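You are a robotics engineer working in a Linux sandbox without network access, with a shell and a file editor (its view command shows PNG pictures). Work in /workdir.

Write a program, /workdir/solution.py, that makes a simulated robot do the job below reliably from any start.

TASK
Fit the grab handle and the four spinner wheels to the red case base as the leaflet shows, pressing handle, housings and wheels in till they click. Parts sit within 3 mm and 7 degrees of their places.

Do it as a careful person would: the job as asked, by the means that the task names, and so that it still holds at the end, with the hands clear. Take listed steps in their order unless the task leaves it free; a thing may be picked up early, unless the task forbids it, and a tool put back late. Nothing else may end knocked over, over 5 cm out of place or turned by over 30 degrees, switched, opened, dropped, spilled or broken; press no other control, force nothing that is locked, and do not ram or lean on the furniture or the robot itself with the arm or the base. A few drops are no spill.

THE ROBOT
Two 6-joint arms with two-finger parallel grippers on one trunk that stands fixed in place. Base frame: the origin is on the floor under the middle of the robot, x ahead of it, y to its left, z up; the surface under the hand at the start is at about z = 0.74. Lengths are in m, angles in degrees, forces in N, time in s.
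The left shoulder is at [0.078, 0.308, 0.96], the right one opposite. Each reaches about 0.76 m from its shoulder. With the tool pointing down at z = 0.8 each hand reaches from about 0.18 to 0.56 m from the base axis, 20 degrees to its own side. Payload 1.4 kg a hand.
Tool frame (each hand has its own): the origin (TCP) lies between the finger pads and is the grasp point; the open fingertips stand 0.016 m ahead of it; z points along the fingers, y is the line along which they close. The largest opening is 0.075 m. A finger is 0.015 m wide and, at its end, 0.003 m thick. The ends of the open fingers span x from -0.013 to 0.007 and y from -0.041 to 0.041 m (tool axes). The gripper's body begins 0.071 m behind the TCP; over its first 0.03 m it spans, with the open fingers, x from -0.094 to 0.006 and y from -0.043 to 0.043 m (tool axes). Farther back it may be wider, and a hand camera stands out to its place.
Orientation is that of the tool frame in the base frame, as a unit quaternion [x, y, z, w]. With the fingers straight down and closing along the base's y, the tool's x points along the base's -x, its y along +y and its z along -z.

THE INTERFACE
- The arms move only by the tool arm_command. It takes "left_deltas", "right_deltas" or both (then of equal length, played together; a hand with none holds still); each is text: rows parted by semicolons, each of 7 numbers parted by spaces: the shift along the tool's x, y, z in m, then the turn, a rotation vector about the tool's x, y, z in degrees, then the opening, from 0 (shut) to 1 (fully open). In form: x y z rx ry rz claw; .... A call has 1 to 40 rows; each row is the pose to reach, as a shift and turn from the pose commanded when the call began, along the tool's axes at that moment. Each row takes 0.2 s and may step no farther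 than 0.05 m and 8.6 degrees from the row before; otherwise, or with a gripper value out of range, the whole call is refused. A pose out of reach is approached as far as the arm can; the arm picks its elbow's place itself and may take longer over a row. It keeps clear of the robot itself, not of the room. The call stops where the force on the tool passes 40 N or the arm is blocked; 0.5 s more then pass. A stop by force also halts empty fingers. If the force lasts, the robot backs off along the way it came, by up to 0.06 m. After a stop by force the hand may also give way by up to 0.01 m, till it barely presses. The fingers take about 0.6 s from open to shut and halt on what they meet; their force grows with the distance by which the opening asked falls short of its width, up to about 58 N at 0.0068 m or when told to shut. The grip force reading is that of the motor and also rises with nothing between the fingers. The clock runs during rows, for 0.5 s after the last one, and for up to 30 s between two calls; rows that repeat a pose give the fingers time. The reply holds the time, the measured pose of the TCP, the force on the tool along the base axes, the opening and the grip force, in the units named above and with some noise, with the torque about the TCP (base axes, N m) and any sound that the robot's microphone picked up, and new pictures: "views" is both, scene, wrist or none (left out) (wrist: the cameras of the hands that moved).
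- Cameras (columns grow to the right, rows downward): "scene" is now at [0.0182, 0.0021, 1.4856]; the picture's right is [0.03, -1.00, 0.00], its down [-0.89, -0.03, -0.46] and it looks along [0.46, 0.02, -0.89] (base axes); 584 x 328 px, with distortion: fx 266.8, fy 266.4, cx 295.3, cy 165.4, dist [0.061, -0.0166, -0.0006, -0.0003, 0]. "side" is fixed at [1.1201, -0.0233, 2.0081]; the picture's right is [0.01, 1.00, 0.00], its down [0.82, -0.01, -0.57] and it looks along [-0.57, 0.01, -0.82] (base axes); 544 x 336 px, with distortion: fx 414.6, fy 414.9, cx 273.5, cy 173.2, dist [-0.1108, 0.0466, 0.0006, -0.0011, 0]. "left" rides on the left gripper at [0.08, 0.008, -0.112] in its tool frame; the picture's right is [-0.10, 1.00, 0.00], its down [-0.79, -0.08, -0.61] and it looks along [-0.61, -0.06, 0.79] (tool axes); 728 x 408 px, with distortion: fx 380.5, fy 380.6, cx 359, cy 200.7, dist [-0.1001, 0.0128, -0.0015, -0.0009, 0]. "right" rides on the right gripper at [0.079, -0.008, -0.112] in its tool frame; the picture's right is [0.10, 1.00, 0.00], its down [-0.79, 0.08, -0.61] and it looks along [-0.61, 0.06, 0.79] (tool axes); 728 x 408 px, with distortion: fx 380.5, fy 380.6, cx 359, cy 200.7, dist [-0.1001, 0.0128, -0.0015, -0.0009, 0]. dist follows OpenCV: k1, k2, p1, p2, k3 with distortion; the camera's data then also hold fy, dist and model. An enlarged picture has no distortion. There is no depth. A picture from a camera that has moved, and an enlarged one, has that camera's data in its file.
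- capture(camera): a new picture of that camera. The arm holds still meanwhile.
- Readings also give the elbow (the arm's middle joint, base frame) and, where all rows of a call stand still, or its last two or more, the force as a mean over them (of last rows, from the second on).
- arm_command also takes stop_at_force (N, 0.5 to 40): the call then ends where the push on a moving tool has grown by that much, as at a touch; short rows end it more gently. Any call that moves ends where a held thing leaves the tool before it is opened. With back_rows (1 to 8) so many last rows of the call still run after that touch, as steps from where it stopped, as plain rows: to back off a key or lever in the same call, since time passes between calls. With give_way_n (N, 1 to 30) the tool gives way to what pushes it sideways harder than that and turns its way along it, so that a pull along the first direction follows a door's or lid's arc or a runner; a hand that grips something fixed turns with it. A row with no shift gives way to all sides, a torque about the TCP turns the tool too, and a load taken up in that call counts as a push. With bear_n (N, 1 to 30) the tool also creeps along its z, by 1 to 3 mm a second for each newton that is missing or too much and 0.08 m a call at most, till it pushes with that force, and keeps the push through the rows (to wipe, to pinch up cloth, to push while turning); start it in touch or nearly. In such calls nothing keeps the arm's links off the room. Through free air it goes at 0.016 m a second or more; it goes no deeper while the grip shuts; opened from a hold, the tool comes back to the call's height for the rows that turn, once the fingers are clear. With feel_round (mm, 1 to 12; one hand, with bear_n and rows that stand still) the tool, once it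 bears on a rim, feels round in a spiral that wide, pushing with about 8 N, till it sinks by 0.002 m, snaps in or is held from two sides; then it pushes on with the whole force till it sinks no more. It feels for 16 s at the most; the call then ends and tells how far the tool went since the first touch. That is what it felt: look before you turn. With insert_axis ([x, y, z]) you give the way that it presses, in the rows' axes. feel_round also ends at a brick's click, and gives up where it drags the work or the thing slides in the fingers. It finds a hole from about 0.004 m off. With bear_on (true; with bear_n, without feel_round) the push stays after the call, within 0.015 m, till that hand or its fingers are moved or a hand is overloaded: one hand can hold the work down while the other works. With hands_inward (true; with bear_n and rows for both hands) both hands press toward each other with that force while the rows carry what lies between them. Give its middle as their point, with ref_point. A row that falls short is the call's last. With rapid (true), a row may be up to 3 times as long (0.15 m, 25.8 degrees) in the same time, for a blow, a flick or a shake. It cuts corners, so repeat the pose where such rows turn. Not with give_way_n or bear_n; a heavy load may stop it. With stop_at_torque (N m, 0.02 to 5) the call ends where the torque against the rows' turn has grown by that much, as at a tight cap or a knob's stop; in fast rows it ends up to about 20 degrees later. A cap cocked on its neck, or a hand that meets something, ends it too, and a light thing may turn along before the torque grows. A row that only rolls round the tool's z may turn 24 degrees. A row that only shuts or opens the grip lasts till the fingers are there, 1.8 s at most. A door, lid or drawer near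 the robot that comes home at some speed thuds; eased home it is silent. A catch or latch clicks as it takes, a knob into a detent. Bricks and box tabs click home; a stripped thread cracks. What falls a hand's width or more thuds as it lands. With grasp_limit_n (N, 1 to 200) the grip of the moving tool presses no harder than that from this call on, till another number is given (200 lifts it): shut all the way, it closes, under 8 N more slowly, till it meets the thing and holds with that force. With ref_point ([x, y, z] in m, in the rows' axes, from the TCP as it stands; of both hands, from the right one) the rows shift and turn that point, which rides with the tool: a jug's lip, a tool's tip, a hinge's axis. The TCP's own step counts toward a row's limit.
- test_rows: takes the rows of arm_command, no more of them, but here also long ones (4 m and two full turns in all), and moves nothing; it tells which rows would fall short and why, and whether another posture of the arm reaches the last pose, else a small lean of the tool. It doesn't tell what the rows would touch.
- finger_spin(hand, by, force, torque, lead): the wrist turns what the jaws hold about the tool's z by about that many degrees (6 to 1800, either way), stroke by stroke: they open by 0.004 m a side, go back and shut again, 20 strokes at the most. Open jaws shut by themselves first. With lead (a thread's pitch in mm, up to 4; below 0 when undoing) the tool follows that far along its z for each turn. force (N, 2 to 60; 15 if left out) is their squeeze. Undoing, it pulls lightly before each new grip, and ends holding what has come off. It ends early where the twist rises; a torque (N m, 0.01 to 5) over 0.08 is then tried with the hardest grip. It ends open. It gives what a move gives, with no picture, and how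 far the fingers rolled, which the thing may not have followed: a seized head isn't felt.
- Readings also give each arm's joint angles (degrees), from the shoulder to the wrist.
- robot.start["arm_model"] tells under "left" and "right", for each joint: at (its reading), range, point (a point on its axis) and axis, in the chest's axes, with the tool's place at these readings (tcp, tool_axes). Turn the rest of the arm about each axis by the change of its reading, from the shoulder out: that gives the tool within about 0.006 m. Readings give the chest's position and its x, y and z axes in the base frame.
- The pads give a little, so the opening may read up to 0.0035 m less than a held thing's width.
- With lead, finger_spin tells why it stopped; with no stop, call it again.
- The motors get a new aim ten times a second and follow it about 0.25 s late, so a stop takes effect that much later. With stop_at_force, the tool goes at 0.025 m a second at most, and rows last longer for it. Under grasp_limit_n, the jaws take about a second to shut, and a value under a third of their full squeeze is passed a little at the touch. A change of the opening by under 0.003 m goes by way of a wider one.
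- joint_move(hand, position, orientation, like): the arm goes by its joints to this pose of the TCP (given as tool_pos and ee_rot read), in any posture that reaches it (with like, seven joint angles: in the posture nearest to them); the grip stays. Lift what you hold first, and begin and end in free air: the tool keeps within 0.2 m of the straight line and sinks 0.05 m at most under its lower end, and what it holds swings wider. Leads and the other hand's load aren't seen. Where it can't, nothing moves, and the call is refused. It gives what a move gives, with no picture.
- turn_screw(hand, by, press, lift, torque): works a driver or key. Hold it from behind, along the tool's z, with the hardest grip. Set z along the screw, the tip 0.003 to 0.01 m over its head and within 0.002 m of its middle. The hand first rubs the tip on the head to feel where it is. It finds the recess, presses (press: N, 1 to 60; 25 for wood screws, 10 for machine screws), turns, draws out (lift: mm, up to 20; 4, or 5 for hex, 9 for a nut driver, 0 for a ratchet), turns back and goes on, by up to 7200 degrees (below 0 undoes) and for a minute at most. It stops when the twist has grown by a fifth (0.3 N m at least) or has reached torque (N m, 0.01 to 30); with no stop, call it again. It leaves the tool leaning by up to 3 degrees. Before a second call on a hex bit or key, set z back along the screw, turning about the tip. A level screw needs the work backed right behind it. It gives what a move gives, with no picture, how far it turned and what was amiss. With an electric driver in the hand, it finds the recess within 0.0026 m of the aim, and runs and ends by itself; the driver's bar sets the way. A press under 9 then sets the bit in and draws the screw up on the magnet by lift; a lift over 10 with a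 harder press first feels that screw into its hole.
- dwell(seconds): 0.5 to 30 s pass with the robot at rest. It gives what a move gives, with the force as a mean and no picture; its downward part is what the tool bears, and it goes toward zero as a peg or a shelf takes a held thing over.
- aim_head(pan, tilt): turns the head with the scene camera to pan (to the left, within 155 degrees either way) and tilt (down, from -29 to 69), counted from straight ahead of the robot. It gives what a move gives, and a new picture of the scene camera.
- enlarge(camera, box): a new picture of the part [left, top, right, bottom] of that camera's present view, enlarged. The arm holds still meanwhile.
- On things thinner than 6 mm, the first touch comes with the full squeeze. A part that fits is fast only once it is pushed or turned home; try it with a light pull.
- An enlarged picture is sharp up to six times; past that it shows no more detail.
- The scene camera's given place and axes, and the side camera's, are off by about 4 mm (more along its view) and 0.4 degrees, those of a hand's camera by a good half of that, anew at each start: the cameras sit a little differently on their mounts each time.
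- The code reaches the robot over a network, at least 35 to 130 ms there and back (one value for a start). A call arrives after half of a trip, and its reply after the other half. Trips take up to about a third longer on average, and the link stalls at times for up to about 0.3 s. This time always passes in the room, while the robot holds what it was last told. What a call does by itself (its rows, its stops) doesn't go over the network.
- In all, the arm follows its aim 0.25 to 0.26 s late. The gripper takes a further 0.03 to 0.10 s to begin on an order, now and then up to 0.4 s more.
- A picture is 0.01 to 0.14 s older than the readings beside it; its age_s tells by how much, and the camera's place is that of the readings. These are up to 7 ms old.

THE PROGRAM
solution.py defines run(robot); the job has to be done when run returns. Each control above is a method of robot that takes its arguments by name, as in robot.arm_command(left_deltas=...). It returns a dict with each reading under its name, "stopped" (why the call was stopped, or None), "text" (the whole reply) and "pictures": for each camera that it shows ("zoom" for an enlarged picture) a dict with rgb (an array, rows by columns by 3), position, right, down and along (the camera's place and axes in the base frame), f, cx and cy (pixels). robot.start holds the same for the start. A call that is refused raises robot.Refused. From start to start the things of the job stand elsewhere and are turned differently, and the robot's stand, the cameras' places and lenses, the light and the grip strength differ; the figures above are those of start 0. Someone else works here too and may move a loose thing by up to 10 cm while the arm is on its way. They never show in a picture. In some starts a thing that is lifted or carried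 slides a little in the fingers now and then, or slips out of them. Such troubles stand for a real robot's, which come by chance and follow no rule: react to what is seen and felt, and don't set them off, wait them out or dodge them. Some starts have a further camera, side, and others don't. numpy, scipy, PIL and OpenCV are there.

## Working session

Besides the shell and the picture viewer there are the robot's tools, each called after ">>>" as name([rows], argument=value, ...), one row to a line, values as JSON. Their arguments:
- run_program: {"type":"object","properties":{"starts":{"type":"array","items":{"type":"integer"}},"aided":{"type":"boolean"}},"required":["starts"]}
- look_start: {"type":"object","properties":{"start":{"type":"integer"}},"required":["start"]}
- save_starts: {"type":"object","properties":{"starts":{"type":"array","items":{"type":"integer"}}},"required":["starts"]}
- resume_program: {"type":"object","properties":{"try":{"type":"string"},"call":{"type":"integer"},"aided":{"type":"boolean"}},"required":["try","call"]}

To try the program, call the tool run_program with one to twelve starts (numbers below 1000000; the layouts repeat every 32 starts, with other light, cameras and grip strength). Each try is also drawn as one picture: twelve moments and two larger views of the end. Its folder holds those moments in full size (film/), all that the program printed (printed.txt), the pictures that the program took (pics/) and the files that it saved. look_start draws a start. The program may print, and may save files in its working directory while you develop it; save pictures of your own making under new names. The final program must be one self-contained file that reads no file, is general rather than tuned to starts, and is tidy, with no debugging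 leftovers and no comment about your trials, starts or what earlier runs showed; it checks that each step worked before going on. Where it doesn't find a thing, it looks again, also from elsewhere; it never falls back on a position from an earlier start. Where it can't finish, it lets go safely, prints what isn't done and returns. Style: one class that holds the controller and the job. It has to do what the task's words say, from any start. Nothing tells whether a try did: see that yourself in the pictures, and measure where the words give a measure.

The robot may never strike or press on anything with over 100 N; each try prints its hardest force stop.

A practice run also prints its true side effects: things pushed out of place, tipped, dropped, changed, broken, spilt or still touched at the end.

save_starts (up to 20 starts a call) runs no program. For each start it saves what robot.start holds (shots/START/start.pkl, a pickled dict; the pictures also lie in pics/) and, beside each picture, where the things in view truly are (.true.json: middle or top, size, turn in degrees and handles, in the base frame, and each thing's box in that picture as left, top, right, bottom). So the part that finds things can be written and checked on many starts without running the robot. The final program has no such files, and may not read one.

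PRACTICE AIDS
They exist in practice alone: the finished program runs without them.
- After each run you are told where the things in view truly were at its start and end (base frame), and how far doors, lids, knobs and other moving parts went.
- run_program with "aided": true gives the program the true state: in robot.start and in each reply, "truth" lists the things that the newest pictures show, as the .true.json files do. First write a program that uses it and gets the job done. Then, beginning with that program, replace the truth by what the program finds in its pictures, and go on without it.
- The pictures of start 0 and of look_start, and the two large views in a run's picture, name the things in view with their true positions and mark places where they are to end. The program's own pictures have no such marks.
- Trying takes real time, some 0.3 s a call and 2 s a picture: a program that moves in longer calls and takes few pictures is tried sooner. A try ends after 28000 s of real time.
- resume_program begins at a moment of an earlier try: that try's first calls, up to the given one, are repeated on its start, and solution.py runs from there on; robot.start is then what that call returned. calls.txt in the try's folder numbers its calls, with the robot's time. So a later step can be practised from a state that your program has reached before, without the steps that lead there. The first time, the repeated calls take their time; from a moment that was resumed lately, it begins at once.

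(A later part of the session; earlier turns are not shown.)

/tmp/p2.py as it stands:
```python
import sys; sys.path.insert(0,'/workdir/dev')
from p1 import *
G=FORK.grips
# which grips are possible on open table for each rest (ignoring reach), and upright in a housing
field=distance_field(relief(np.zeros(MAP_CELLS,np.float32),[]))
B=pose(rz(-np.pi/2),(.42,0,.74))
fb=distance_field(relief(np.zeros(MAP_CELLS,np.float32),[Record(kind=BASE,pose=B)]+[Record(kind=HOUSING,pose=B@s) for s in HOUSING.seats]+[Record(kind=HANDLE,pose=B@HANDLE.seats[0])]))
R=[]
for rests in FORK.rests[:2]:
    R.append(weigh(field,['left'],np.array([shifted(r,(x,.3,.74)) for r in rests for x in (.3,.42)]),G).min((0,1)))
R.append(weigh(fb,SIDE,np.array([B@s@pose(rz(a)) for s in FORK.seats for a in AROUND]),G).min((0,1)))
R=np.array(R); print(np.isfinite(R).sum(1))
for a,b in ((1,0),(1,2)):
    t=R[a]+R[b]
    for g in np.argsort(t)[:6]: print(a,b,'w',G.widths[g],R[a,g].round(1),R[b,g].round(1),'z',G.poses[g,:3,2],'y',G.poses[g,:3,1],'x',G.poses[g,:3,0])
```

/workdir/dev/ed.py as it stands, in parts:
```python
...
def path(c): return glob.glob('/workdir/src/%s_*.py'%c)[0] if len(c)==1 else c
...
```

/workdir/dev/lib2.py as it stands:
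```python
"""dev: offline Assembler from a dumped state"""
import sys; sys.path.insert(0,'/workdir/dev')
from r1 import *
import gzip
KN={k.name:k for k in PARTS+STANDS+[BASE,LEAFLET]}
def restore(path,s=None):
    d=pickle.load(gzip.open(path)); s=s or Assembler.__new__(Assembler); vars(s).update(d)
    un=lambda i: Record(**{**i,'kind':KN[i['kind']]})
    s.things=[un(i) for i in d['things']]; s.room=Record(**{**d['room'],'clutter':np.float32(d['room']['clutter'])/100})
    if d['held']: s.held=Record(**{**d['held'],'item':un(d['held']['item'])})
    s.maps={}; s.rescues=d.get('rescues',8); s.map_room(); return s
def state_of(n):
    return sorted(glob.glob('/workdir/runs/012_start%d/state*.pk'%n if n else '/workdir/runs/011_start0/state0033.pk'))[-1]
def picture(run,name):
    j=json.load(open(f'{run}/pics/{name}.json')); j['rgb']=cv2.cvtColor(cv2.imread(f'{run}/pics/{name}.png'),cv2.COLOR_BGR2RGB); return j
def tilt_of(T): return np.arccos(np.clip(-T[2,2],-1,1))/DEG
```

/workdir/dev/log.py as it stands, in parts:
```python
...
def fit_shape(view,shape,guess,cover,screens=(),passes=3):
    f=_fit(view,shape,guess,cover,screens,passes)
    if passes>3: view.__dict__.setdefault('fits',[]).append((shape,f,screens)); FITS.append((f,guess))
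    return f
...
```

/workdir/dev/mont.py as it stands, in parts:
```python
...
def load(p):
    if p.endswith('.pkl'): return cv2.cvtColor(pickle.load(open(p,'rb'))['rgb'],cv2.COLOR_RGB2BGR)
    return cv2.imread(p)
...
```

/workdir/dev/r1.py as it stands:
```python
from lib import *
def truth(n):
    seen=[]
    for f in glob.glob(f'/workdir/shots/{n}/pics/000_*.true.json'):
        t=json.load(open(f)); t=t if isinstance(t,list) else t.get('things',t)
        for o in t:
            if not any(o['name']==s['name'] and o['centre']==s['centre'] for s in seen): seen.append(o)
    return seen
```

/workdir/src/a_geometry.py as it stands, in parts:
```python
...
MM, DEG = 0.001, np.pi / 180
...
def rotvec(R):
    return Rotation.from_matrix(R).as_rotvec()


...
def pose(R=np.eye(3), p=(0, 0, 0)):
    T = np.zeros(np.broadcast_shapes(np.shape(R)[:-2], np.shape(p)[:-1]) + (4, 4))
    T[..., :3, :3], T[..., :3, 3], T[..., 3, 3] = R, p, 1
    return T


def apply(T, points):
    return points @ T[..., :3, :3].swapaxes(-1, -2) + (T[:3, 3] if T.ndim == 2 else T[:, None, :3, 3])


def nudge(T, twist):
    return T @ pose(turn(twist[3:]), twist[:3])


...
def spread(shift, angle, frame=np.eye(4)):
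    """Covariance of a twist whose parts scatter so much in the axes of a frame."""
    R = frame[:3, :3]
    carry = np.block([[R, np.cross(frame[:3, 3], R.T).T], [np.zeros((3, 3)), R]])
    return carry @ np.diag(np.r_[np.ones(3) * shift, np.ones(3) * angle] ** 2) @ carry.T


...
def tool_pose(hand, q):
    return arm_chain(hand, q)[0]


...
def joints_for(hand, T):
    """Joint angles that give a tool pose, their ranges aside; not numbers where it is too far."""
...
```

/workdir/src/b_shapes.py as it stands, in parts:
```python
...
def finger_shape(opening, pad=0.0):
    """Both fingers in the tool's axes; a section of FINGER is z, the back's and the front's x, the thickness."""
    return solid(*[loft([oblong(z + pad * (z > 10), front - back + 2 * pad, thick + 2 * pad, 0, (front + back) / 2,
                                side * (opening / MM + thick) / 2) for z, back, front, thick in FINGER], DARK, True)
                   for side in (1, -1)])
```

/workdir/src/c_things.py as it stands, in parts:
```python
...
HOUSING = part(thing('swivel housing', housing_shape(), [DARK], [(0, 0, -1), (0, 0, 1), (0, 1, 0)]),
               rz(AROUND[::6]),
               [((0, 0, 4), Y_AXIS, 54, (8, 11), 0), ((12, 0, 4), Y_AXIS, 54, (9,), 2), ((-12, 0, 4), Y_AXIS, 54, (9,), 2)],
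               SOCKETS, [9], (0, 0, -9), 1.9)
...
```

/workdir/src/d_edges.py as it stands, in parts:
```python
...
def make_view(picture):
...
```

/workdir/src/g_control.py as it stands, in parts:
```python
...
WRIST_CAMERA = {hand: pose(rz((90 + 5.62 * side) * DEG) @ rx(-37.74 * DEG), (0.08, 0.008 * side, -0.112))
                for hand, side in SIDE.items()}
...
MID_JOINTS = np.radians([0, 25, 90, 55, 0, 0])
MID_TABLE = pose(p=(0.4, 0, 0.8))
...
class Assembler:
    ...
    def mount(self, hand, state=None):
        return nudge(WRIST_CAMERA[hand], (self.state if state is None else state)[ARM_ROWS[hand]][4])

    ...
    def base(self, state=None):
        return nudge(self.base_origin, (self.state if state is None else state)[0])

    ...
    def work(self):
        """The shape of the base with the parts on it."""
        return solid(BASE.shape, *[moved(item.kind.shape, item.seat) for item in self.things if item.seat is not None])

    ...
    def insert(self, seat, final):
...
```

```bash
cd /workdir && cat > /tmp/el.py <<'E'
import sys,re; sys.path.insert(0,'/workdir/dev')
from lib2 import *
for n in (0,1,3):
    run=f'/workdir/runs/013_start{n}'; L=open(run+'/log.txt').read().split('\n'); hand=None; out=[]
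    for i,l in enumerate(L):
        if l.startswith('PLAN'): hand='left' if ' left ' in l else 'right'
        m=re.match(r' look w(\d+) call (\d+)',l)
        if m and hand:
            j=json.load(open(f'{run}/pics/{int(m[2]):03d}_zoom.json'))
            C=pose(np.array([j['right'],j['down'],j['along']]).T,j['position']); q=joints_for(hand,C@inv(WRIST_CAMERA[hand]))
            nxt=[x for x in L[i+1:i+3] if x.startswith('   base')]
            if nxt:
                c=[float(v) for v in re.findall(r'-?\d+\.\d*',nxt[0].split('corr')[1])]
                out.append((q[2]/DEG,float(nxt[0].split()[1]),norm(c[:3]),m[1],L[i+3].strip()[:20]))
    print(n); 
    for o in sorted(out)[:14]: print('  elbow %.0f sup %.2f corr %.1f w%s %s'%o)
    o=np.array([x[:3] for x in out]); print('  corr pct',np.percentile(o[:,2],[50,90,100]))
E
python3 /tmp/el.py
```

```text
Traceback (most recent call last):
  File "/tmp/el.py", line 9, in <module>
    j=json.load(open(f'{run}/pics/{int(m[2]):03d}_zoom.json'))
                ~~~~^^^^^^^^^^^^^^^^^^^^^^^^^^^^^^^^^^^^^^^^^
FileNotFoundError: [Errno 2] No such file or directory: '/workdir/runs/013_start0/pics/049_zoom.json'
```

```bash
cd /workdir && ls runs/013_start0/pics | grep png | tr '\n' ' ' | cut -c1-1500; echo; grep -n "look" runs/013_start0/log.txt | head -12; ls runs/013_start0/pics | wc -l; du -sh runs/013_start0 runs; df -h /workdir | tail -1
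```

```text
000_left.png 000_right.png 000_scene.png 000_side.png 006_scene.png 007_zoom.png 008_zoom.png 009_zoom.png 010_zoom.png 011_zoom.png 012_zoom.png 015_zoom.png 017_zoom.png 020_zoom.png 025_zoom.png 028_zoom.png 030_zoom.png 034_zoom.png 035_zoom.png 036_zoom.png 037_zoom.png 038_zoom.png 039_zoom.png 042_zoom.png 050_zoom.png 051_zoom.png 052_zoom.png 053_zoom.png 054_zoom.png 055_zoom.png 058_zoom.png 060_zoom.png 066_zoom.png 068_zoom.png 071_zoom.png 076_zoom.png 081_zoom.png 085_zoom.png 090_zoom.png 097_zoom.png 101_zoom.png 102_zoom.png 103_zoom.png 104_zoom.png 105_zoom.png 106_zoom.png 109_zoom.png 111_zoom.png 119_zoom.png 121_zoom.png 124_zoom.png 129_zoom.png 133_zoom.png 141_zoom.png 145_zoom.png 146_zoom.png 147_zoom.png 148_zoom.png 149_zoom.png 150_zoom.png 152_zoom.png 154_zoom.png 160_zoom.png 163_zoom.png 165_zoom.png 168_zoom.png 177_zoom.png 180_zoom.png 181_zoom.png 183_zoom.png 184_zoom.png 185_zoom.png 186_zoom.png 189_zoom.png 192_zoom.png 199_zoom.png 202_zoom.png 204_zoom.png 209_zoom.png 218_zoom.png 221_zoom.png 222_zoom.png 223_zoom.png 224_zoom.png 225_zoom.png 226_zoom.png 229_zoom.png 231_zoom.png 238_zoom.png 241_zoom.png 243_zoom.png 248_zoom.png 255_zoom.png 259_zoom.png 260_zoom.png 261_zoom.png 262_zoom.png 263_zoom.png 264_zoom.png 266_zoom.png 269_zoom.png 274_zoom.png 276_zoom.png 278_zoom.png 284_zoom.png 287_zoom.png 291_zoom.png 294_zoom.png 295_zoom.png 296_zoom.png 297_zoom.png 298_zoom.png 299_zoom.png 302_zoom.png 304_zoom.png 31

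2: look w002 call 13
5: look w003 call 15
7: look w004 call 17
9: look w005 call 21
12: look w006 call 23
14: look w007 call 25
19: look w009 call 35
25: look w011 call 49
28: look w012 call 51
32: look w013 call 56
35: look w014 call 58
38: look w015 call 60
506
85M	runs/013_start0
620M	runs
/dev/vda        252G  2.2G   79G   3% /
```

```bash
cd /workdir && cat >> dev/lib2.py <<'E'
def wrist_pics(run):
    """look number -> picture name"""
    import re
    names=[f[:-5] for f in sorted(glob.glob(run+'/pics/*_zoom.json'),key=lambda f:int(f.split('/')[-1].split('_')[0])) if json.load(open(f))['position'][2]<1.4]
    looks=[int(m) for m in re.findall(r' look w(\d+)',open(run+'/log.txt').read())]
    return dict(zip(looks,[n.split('/')[-1] for n in names]))
E
sed -i "s|j=json.load(open(f'{run}/pics/{int(m\[2\]):03d}_zoom.json'))|j=json.load(open(f'{run}/pics/{W[int(m[1])]}.json'))|; s|hand=None; out=\[\]|hand=None; out=[]; W=wrist_pics(run)|" /tmp/el.py && python3 /tmp/el.py
```

```text
0
  elbow 40 sup 0.61 corr 3.5 w127 look w128 call 539
  elbow 42 sup 0.52 corr 1.8 w134 CHECKED twin wheel d
  elbow 43 sup 0.55 corr 0.6 w132 off [-0.2 -2.1 33.2 
  elbow 44 sup 0.52 corr 0.8 w131 trim 2.7 in 0
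  elbow 44 sup 0.52 corr 1.6 w133 trim 1.6 in 0
  elbow 46 sup 0.52 corr 0.9 w129 trim 2.1 in 0
  elbow 46 sup 0.46 corr 0.9 w130 trim 4.0 in 0
  elbow 47 sup 0.54 corr 1.2 w128 trim 1.5 in 3
  elbow 50 sup 0.67 corr 1.9 w091 look w092 call 375
  elbow 51 sup 0.60 corr 3.7 w025 look w026 call 106
  elbow 55 sup 0.67 corr 1.6 w092 trim 0.8 in 3
  elbow 57 sup 0.59 corr 0.4 w029 CHECKED swivel housi
  elbow 58 sup 0.58 corr 1.4 w026 trim 1.5 in 3
  elbow 58 sup 0.57 corr 1.0 w093 trim 0.6 in 0
  corr pct [0.78 1.9  4.9 ]
1
  elbow 30 sup 0.15 corr 0.0 w034 base 0.17 n786 tool 
  elbow 43 sup 0.55 corr 0.4 w012 look w013 call 46
  elbow 46 sup 0.56 corr 2.3 w073 grip w13.0 open 27.0
  elbow 46 sup 0.64 corr 2.3 w128 trim 1.2 in 3
  elbow 46 sup 0.63 corr 2.4 w127 look w128 call 525
  elbow 47 sup 0.55 corr 1.8 w018 CHECKED grab handle 
  elbow 48 sup 0.53 corr 0.6 w013 trim 2.0 in 3
  elbow 49 sup 0.59 corr 0.8 w017 off [-1.1  0.8 12.4 
  elbow 49 sup 0.56 corr 0.3 w015 trim 2.2 in 0
  elbow 49 sup 0.56 corr 0.8 w014 trim 3.4 in 0
  elbow 50 sup 0.57 corr 0.3 w016 trim 3.2 in 0
  elbow 51 sup 0.61 corr 1.2 w055 look w056 call 223
  elbow 52 sup 0.60 corr 1.4 w129 trim 1.0 in 0
  elbow 52 sup 0.56 corr 1.0 w076 look w077 call 311
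  corr pct [0.82 2.24 3.22]
3
  elbow 36 sup 0.58 corr 0.7 w095 trim 3.1 in 0
  elbow 37 sup 0.57 corr 0.3 w096 trim 2.2 in 0
  elbow 38 sup 0.53 corr 1.1 w094 trim 2.6 in 0
  elbow 39 sup 0.57 corr 0.3 w097 off [-1.5 -1.9 27.2 
  elbow 39 sup 0.57 corr 4.9 w093 trim 0.5 in 3
  elbow 44 sup 0.53 corr 4.3 w098 off [-4.7 -3.5 18.4 
  elbow 52 sup 0.58 corr 2.6 w012 look w013 call 46
  elbow 54 sup 0.57 corr 1.9 w068 grip w13.0 open 27.0
  elbow 57 sup 0.59 corr 0.5 w015 CHECKED grab handle 
  elbow 59 sup 0.55 corr 1.8 w013 trim 0.9 in 2
  elbow 61 sup 0.65 corr 1.7 w060 look w061 call 266
  elbow 61 sup 0.60 corr 0.9 w065 CHECKED wheel fork n
  elbow 62 sup 0.55 corr 0.5 w014 trim 1.4 in 0
  elbow 65 sup 0.64 corr 1.1 w061 trim 0.9 in 0
  corr pct [0.7  2.31 7.59]
```

```bash
cd /workdir && cat > /tmp/w34.py <<'E'
import sys,re; sys.path.insert(0,'/workdir/dev')
from lib2 import *
np.set_printoptions(precision=1,suppress=True,linewidth=200)
run='/workdir/runs/013_start1'; W=wrist_pics(run)
print(sorted(glob.glob(run+'/state*'))[:6])
s=restore(run+'/state0146.pk')
j=picture(run,W[34]); v=make_view(j); print(j['age_s'])
Tn=v.pose@inv(WRIST_CAMERA['left']); q=joints_for('left',Tn); print('q',q/DEG)
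print(s.state[1:7]/np.array([[DEG]*6,[.01]*6,[DEG]*6,[MM]*3+[DEG]*3,[MM]*3+[DEG]*3,[MM]*3+[DEG]*3]))
offset,gain,_,root,m,drift=s.state[1:7]
T=nudge(MID_TABLE,root)@inv(MID_TABLE)@tool_pose('left',q+offset+gain*(q-MID_JOINTS))@s.mount('left')
g=inv(T)@s.base()
scr=[apply(inv(s.mount('left')),finger_shape(0.052,1).faces),apply(inv(s.mount('left'))@s.held.grip,HOUSING.shape.faces)]
for sh in (3,6,10,15):
  f=fit_shape(v,s.work(),g,spread(sh*MM,sh*.2*DEG,inv(g)@pose(p=(0,0,.12))),scr,5)
  T2=s.base()@inv(f.pose)@inv(s.mount('left')); T1=T@inv(s.mount('left'))
  print(sh,f.support,(T2[:3,3]-T1[:3,3])*1e3,rotvec(T2[:3,:3]@T1[:3,:3].T)/DEG)
E
python3 /tmp/w34.py; grep -E "^13[5-9] " runs/013_start1/calls.txt; sed -n '/call 42/,/call 66/p' runs/013_start1/log.txt | cut -c1-150
```

```text
['/workdir/runs/013_start1/state0011.pk', '/workdir/runs/013_start1/state0033.pk', '/workdir/runs/013_start1/state0078.pk', '/workdir/runs/013_start1/state0126.pk', '/workdir/runs/013_start1/state0146.pk', '/workdir/runs/013_start1/state0157.pk']
0.021
q [-38.9  67.5  30.1  63.2  19.3 -36.9]
[[ -0.6   0.3  -0.8  -3.3  -1.9   1.5]
 [ -0.6   0.2   0.1   0.    0.2  -0. ]
 [  0.1   0.    0.   -0.    0.    0. ]
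 [-20.2   7.8   0.1   0.4  -0.5   0.3]
 [ -2.8  -0.7  -1.    0.1   0.4  -0. ]
 [  0.    0.    0.    0.   -0.   -0. ]]
3 0.18575661555727532 [-3.2 -5.1  4.4] [-1.   0.1  0.2]
6 0.5893196250876307 [ 7.8 -6.2 13.1] [-1.1 -2.2  0.2]
10 0.5845478929584389 [ 7.7 -6.2 13.1] [-1.1 -2.3  0.3]
15 0.5889878138259834 [ 7.8 -6.2 13.1] [-1.1 -2.2  0.2]
135 159.6 s arm_command
136 159.6 s enlarge
137 163.2 s arm_command
138 163.3 s enlarge
139 164.6 s arm_command
 look w011 call 42
   held 0.47 n350 [-0.6  0.1  0.7 -0.1  0.2 -0.2]
STATION (0.449 0.079 0.793) seat final onward 0.0 tilt 30 call 42
 look w012 call 44
   held 0.50 n350 [-0.2  0.1  0.6  0.1  0.6 -0.1]
   base 0.55 n884 tool corr [ 0.  -0.3  0.3  0.4  0.1 -0.3]
 look w013 call 46
   held 0.47 n354 [ 0.   0.   0.1  0.   0.1 -0. ]
   base 0.53 n872 tool corr [ 0.5  0.2 -0.3  0.1 -0.1 -0.2]
   trim 2.0 in 3
 look w014 call 51
   held 0.47 n361 [ 0.8 -0.  -0.6  0.2 -1.   0.2]
   base 0.56 n791 tool corr [ 0.7  0.1 -0.4 -0.1  0.  -0. ]
   trim 3.4 in 0
   trim 1.6 in 3
 look w015 call 55
   held 0.47 n351 [-0.8  0.1  0.6 -0.1  1.1 -0.1]
   base 0.56 n807 tool corr [ 0.2 -0.2  0.1  0.   0.1  0. ]
   trim 2.2 in 0
   trim 3.6 in 3
 look w016 call 59
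   held 0.45 n353 [ 0.1  0.   0.1  0.  -0.  -0. ]
   base 0.57 n793 tool corr [-0.2  0.2 -0.  -0.  -0.  -0. ]
   trim 3.2 in 0
   trim 1.9 in 3
 look w017 call 63
   held 0.46 n352 [ 0.1  0.   0.2  0.   0.1 -0. ]
   base 0.59 n824 tool corr [ 0.1 -0.7 -0.4  0.1  0.1  0.1]
   off [-1.1  0.8 12.4 -0.   0.7 -0.1]
   off [-1.7 -0.5  8.1 -0.1  0.6  0. ]
   press 5
   HEARD snap call 66
 look w104 call 422
   held 0.56 n206 [-0.   0.2 -0.   0.1  0.1 -0. ]
   base 0.60 n445 tool corr [ 0.1 -0.  -0.2 -0.  -0.  -0.1]
   trim 1.0 in 0
   off [-0.6  0.9 22.5  0.8  1.1  0.7]
   off [-1.1 -0.4 -0.5 -0.2  0.1  0.2]
 look w105 call 425
   held 0.57 n73 [-0.6  1.3 -0.2  0.8  1.1  0.8]
   base 0.48 n280 tool corr [-1.  -1.3  0.7  0.1 -0.1  0.1]
   off [-0.5  2.1 -0.4  0.6  1.2  0.9]
   opening 20.0 -> 20.6 call 427
 look w106 call 429
   base 0.61 n572 tool corr [ 1.4  0.1 -0.3  0.2 -0.   0. ]
   part 0.60 n246 [ 0.   0.1 -0.1 -1.1  0.  -0. ]
CHECKED wheel fork done
SURVEY s107 call 437 clock 485 real 510 cpu 81 (+1.5) missing [] ba0.53 le0.78 st0.67 st0.60 wh0.44 wh0.42 wh0.42 wh0.40 fo0.41
PLAN skew 0 wheel fork left (0.654 0.335 0.754) up 68 risk 10.8 tilt 28 cpu 5.9
SETBACK call 437 RuntimeError: out of the left arm's reach
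SURVEY s108 call 443 clock 485 real 523 cpu 88 (+1.1) missing [] ba0.52 le0.78 st0.68 st0.62 wh0.43 wh0.44 wh0.42 wh0.41 fo0.42
PLAN skew 0 wheel fork left (0.654 0.335 0.754) up 68 risk 10.7 tilt 40 cpu 5.0
SETBACK call 443 RuntimeError: out of the left arm's reach
SURVEY s109 call 449 clock 485 real 534 cpu 94 (+1.1) missing [] ba0.51 le0.78 st0.68 st0.61 wh0.43 wh0.44 wh0.43 wh0.41 fo0.42
PLAN skew 0 wheel fork left (0.654 0.335 0.754) up 68 risk 11.4 tilt 28 cpu 5.6
 look w110 call 451
   part 0.45 n213 [ 5.5  0.9  1.6 -0.3 -0.  -0.8]
   grip w29.2 open 39.2 tilt 29 [-5.6 -9.6  5.5]
 look w111 call 453
   part 0.42 n271 [-0.2  0.1 -1.1 -0.9  0.1 -0.2]
   trim 2.0 in 2
   opening 0.0 -> 28.2 call 457
 look w112 call 460
   held 0.46 n289 [ 2.4 -0.3  0.4  0.9 -2.1  4.5] | 0.46 n289 [ 0.  -0.   0.   0.1 -0.   0. ] | 0.46 n289 [ 0. -0. -0. -0. -0.  0.]
STATION (0.322 0.276 0.754) table relay onward 4.3 tilt 33 call 460
 look w113 call 462
   held 0.47 n290 [ 0.2 -0.  -0.1 -0.4 -0.4 -0.3]
   opening 36.2 -> 36.4 call 466
SURVEY s114 call 475 clock 538 real 571 cpu 104 (+1.6) missing [] ba0.52 le0.78 st0.68 st0.60 wh0.42 wh0.44 wh0.42 wh0.40 fo0.42
PLAN skew 0 wheel fork left (0.323 0.273 0.754) up 69 risk 1.3 tilt 24 cpu 0.5
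 look w115 call 477
   part 0.55 n196 [ 1.9  2.4 -0.3 -0.9 -0.1 -0.3]
   grip w13.0 open 27.0 tilt 25 [ 0.   2.1 23.9]
 look w116 call 479
   part 0.51 n250 [-0.1  0.4  0.1  0.9 -0.1  0.2]
   trim 1.5 in 2
   opening 0.0 -> 12.3 call 483
 look w117 call 486
   held 0.52 n195 [-1.2 -1.9  2.  -0.2  0.   0.3]
STATION (0.391 0.190 0.812) seat final onward 0.0 tilt 45 call 486
 look w118 call 488
   held 0.53 n199 [ 0.1  0.8 -0.4  0.6 -0.1  0.2]
   base 0.53 n516 tool corr [ 0.1  0.6  0.3 -0.2 -0.  -0.2]
 look w119 call 490
   held 0.51 n197 [-0.1 -0.4  0.2 -0.1  0.1  0. ]
   base 0.53 n509 tool corr [ 0.  -0.3 -0.2  0.   0.   0.1]
   trim 1.0 in 3
 look w120 call 495
   held 0.52 n196 [ 0.   0.1 -0.   0.1 -0.1  0.2]
   base 0.50 n533 tool corr [ 0.  -0.8 -0.1  0.1  0.   0.1]
   trim 0.9 in 0
   off [ 0.8  0.6 22.5  0.7 -0.3 -0.5]
   off [ 0.9  0.1 -0.   0.2 -0.2  0.2]
 look w121 call 498
   held 0.52 n156 [ 0.   0.7 -0.2  0.2  0.1  0.1]
   base 0.48 n544 tool corr [-0.3  0.6  0.2 -0.1 -0.   0. ]
   off [ 0.2  1.2 -0.1  0.4 -0.1  0.4]
   opening 20.0 -> 20.2 call 500
 look w122 call 502
   base 0.48 n550 tool corr [ 0.2 -0.3 -0.3 -0.  -0.1 -0.1]
   part 0.56 n200 [ 0.1  0.2 -0.3 -1.4 -0.2  0.3]
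CHECKED wheel fork done
SURVEY s123 call 510 clock 574 real 617 cpu 108 (+1.4) missing [] ba0.52 le0.78 st0.67 st0.60 wh0.43 wh0.42 wh0.43 wh0.41
PLAN skew 0 twin wheel right (0.640 -0.294 0.765) up 10 risk 1.4 tilt 35 cpu 0.4
 look w124 call 512
   part 0.53 n429 [ 0.2  6.1  1.6  2.8 -0.   0.5]
   grip w38.6 open 52.6 tilt 38 [0. 0. 0.]
 look w125 call 514
   part 0.51 n498 [ 1.1 -1.2 -0.1  1.1 -0.  -0. ]
   trim 0.6 in 2
   opening 0.0 -> 37.5 call 518
 look w126 call 521
   held 0.51 n522 [-0.9  1.1  0.9  1.5 -0.2  0. ]
STATION (0.519 -0.033 0.844) seat final onward 0.0 tilt 29 call 521
 look w127 call 523
   held 0.53 n522 [ 0.  -0.1 -0.   2.6 -0.1 -0.1]
   base 0.63 n277 tool corr [ 1.9  1.2 -0.9 -0.2 -0.3 -0.3]
 look w128 call 525
   held 0.53 n521 [-0.   0.   0.1 -0.7  0.   0.1]
   base 0.64 n588 tool corr [-1.4 -1.8 -0.3 -0.  -0.2  0.3]
   trim 1.2 in 3
 look w129 call 530
   held 0.53 n521 [-0.   0.1 -0.  -0.8  0.   0. ]
   base 0.60 n637 tool corr [-0.7 -1.   0.6 -0.1 -0.   0. ]
   trim 1.0 in 0
   off [-0.   0.6 32.9 -0.7  0.5  0.1]
   trim 1.1 in 3
 look w130 call 536
   held 0.51 n495 [-0.  -0.   0.  -1.9  0.1  0.1]
   base 0.49 n605 tool corr [-0.6 -0.1  1.2 -0.1 -0.   0. ]
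   trim 2.5 in 0
   trim 0.9 in 1
 look w131 call 538
   held 0.53 n499 [ 0.   0.  -0.1  0.2 -0.1 -0.1]
   base 0.56 n624 tool corr [0.  0.1 0.4 0.  0.1 0. ]
   trim 0.7 in 0
   off [ 0.2  0.6 12.6  0.3  0.2 -0.2]
   HEARD snap call 540
   off [-0.6 -0.7 -0.6 -0.  -0.1  0.2]
   opening 45.6 -> 45.5 call 542
 look w132 call 544
   base 0.57 n668 tool corr [ 0.3 -0.1 -0.9  0.   0.1  0. ]
   part 0.57 n394 [-0.1  0.4 -0.2 -0.4  0.1  0.1]
CHECKED twin wheel done
SURVEY s133 call 552 clock 615 real 673 cpu 113 (+1.4) missing [] ba0.51 le0.78 st0.68 st0.61 wh0.43 wh0.41 wh0.40
PLAN skew 0 twin wheel right (0.349 -0.299 0.765) up 2 risk 2.4 tilt 2 cpu 0.8
 look w134 call 554
   part 0.57 n332 [-15.4  -1.6   0.3  -1.2   0.7  -0.5]
   grip w38.6 open 52.6 tilt 1 [0. 0. 0.]
 look w135 call 556
   part 0.03 n426 [ 3.   1.3 -0.2 -0.1  1.8  0.6]
SETBACK call 556 RuntimeError: the twin wheel isn't where it was
   opening 60.7 -> 60.7 call 558
SURVEY s136 call 568 clock 630 real 692 cpu 116 (+1.9) missing [] ba0.52 le0.78 st0.68 st0.62 wh0.43 wh0.41 wh0.46
PLAN skew 0 twin wheel left (0.360 -0.210 0.765) up 13 risk 0.6 tilt 32 cpu 0.7
 look w137 call 570
   part 0.49 n418 [ 1.5  3.7 -0.4  6.9 -0.1 -0.1]
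   grip w38.6 open 52.6 tilt 39 [0. 0. 0.]
 look w138 call 572
   part 0.48 n481 [ 0.  -0.3  1.1  0.6 -0.1  0.2]
   trim 2.5 in 2
   opening 0.0 -> 37.6 call 576
 look w139 call 579
   held 0.49 n516 [-0.  -1.5 -0.1  2.5  0.2  0.3]
STATION (0.519 0.191 0.844) seat final onward 0.0 tilt 14 call 579
SETBACK call 579 RuntimeError: out of the left arm's reach
SURVEY s140 call 589 clock 658 real 729 cpu 120 (+1.5) missing [] ba0.51 le0.78 st0.68 st0.61 wh0.43 wh0.46
 look w141 call 590
   held 0.52 n515 [ 0.  -0.   0.  -0.9 -0.  -0.1]
STATION (0.405 0.191 0.844) seat final onward 2.3 tilt 0 call 590
 look w142 call 592
   held 0.50 n515 [ 0.  -0.1 -0.  -0.2  0.1 -0.2]
   base 0.56 n566 tool corr [-2.6 -0.6  0.1  0.1 -0.3  0. ]
 look w143 call 594
   held 0.50 n517 [-0.   0.   0.   0.2  0.   0.1]
   base 0.54 n583 tool corr [ 0.1  0.8 -0.2 -0.   0.  -0.2]
   trim 0.8 in 0
 look w144 call 596
   held 0.49 n517 [ 0.  -0.   0.  -0.  -0.  -0.1]
   base 0.53 n584 tool corr [-0.1 -0.1  0.3 -0.  -0.1  0. ]
   trim 0.9 in 0
   off [ 1.1  1.1 33.9  0.8 -0.4 -0.4]
   trim 0.5 in 0
 look w145 call 599
   held 0.49 n505 [-0.1 -0.  -0.1 -0.4  0.1  0.1]
   base 0.53 n540 tool corr [ 0.   0.1  0.1  0.1 -0.  -0. ]
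   trim 0.6 in 0
   off [-0.   1.  12.6  0.3  0.   0. ]
   HEARD snap call 601
   off [ 0.2 -0.3 -1.2  0.1  0.2 -0. ]
   opening 45.6 -> 45.5 call 603
 look w146 call 605
   base 0.52 n663 tool corr [-0.7  0.2 -0.4 -0.1 -0.  -0.1]
   part 0.46 n387 [-0.1  1.1 -0.7 -1.9  0.1  0.2]
CHECKED twin wheel done
SURVEY s147 call 613 clock 685 real 769 cpu 132 (+1.4) missing [] ba0.51 le0.78 st0.68 st0.59 wh0.43 wh0.46
PLAN skew 0 twin wheel right (0.322 -0.376 0.765) up 0 risk 2.4 tilt 0 cpu 0.6
 look w148 call 615
   part 0.59 n383 [ 1.3  4.1  0.8  1.2 -0.2  0.8]
   grip w38.6 open 52.6 tilt 1 [0. 0. 0.]
 look w149 call 617
   part 0.58 n492 [-0.2  0.7 -0.2 -0.1 -0.1  0.1]
   trim 0.9 in 1
   opening 0.0 -> 37.6 call 620
 look w150 call 623
   held 0.55 n526 [-1.2 -0.9 -0.9  0.7 -0.   0.1]
STATION (0.404 -0.033 0.844) seat final onward 2.3 tilt 15 call 623
 look w151 call 625
   held 0.52 n529 [ 0.   0.   0.1 -1.6 -0.   0.1]
   base 0.55 n555 tool corr [-0.5  0.3  0.7 -0.1 -0.2  0. ]
 look w152 call 627
   held 0.51 n526 [ 0.  -0.1  0.1 -0.9  0.  -0.1]
   base 0.54 n553 tool corr [-1.1 -0.2  0.3 -0.  -0.1  0.2]
   trim 1.1 in 3
 look w153 call 632
   held 0.53 n514 [-0.1  0.1 -0.  -0.3  0.1  0.2]
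   base 0.56 n544 tool corr [ 0.5  0.5 -0.   0.   0.  -0.1]
   trim 1.4 in 0
   off [-1.3  0.1 31.9  0.1  0.4  0.3]
   trim 1.2 in 3
 look w154 call 638
   held 0.52 n495 [ 0.1  0.   0.1 -1.  -0.2 -0.1]
   base 0.54 n517 tool corr [ 0.3  0.4 -0.6 -0.1  0.   0.1]
   trim 1.3 in 0
   off [-0.5  0.2 11.7 -0.8  0.5  0.1]
   HEARD snap call 640
   off [-0.2  0.  -0.3 -0.2  0.4  0. ]
   opening 45.6 -> 45.3 call 642
 look w155 call 644
   base 0.52 n630 tool corr [ 0.2  0.   0.2  0.   0.1 -0.1]
   part 0.51 n394 [ 0.   0.5 -1.4 -0.3  0.1 -0.4]
CHECKED twin wheel done
SURVEY s156 call 652 clock 723 real 813 cpu 138 (+1.5) missing [] ba0.52 le0.78 st0.68 st0.60 wh0.42
PLAN skew 0 twin wheel left (0.493 -0.098 0.765) up 33 risk 7.4 tilt 42 cpu 0.3
SETBACK call 652 RuntimeError: out of the left arm's reach
SURVEY s157 call 658 clock 723 real 817 cpu 139 (+1.1) missing [] ba0.51 le0.78 st0.68 st0.61 wh0.42
PLAN skew 0 twin wheel left (0.493 -0.099 0.765) up 31 risk 10.5 tilt 44 cpu 0.3
SETBACK call 658 RuntimeError: out of the left arm's reach
SURVEY s158 call 664 clock 723 real 822 cpu 141 (+1.2) missing [] ba0.52 le0.78 st0.68 st0.62 wh0.43
```

```bash
cd /workdir && ls runs/013_start0 | grep -v -E "jpg|state"; ls runs/013_start0/film | head -30; cat dev/ed.py; cat dev/p2.py
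```

```text
calls.txt
film
film.png
log.txt
pics
printed.txt
solution.py
00_0s.png
01_28s.png
02_73s.png
03_96s.png
04_122s.png
05_176s.png
06_220s.png
07_314s.png
08_394s.png
09_493s.png
10_685s.png
11_749s.png
"""dev: sub(letter, old, new) edits a source piece"""
import glob
def path(c): return glob.glob('/workdir/src/%s_*.py'%c)[0] if len(c)==1 else c
def sub(c,a,b,n=1):
    f=path(c); s=open(f).read(); assert a in s,(f,a); assert n==0 or s.count(a)==1,(f,a,s.count(a)); open(f,'w').write(s.replace(a,b))
def between(c,a,b,new):
    f=path(c); s=open(f).read(); i=s.index(a); j=s.index(b,i+1) if b else len(s); open(f,'w').write(s[:i]+new+s[j:])
"""dev: p2.py layouts... plays the planner through the whole job from a dumped survey"""
from lib2 import *
def sim(path,tag):
    s=restore(path); log=[]; t0=time.time(); worst=0
    for kind in PARTS:
        for it in range(18):
            if s.left_to_fit(kind)<=s.missing(kind): break
            p=s.rescues and s.plan_rescue(); s.rescues=s.rescues-1 if p else 0; resc=bool(p); p=p or s.plan(kind)
            if p is None:
                log.append('STUCK %s %s'%(kind.name,[(np.round(o.pose[:2,3],2).tolist(),int(np.arccos(o.pose[2,2])/DEG)) for o in s.things if o.kind is kind and not o.done])); worst=99
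                break
            k=p.item.kind; T=s.place(p.item); g,w,o=s.choose_grip(p,T); f=p.way_in
            s.forget(p.item); s.map_room(); s.held=Record(item=p.item,hand=p.hand,grip=inv(g),width=w); st,sym=s.choose_station(p.stations); s.held=None
            c=stance_risks(s.room,p.hand,(st.pose@sym@g)[None],np.array([w]))[0]; worst=max(worst,f,c)
            if k is FORK or max(f,c)>5 or not st.final:
                log.append('%s%s%s%s w%d%s %.0f/%.0f t%.0f/%.0f%s'%('RESC%s '%T[:2,3].round(2) if resc else '',k.name.split()[1][:2],'F' if k is FORK and T[2,2]<0 else '',p.hand[0],w*1e3,' sk%.0f'%(p.skew/DEG) if p.skew else '',f,c,tilt_of(T@g),tilt_of(st.pose@sym@g),'' if st.final else '>tab' if st.seat is None else '>hou'))
            vars(p.item).update(pose=st.pose,seat=st.seat,done=st.final); s.things.append(p.item)
    print(tag,'worst %.1f'%worst,'%.0fs'%(time.time()-t0),'; '.join(log),flush=True); return s
if __name__=='__main__':
    for n in map(int,sys.argv[1:]): sim(state_of(n),n)
```

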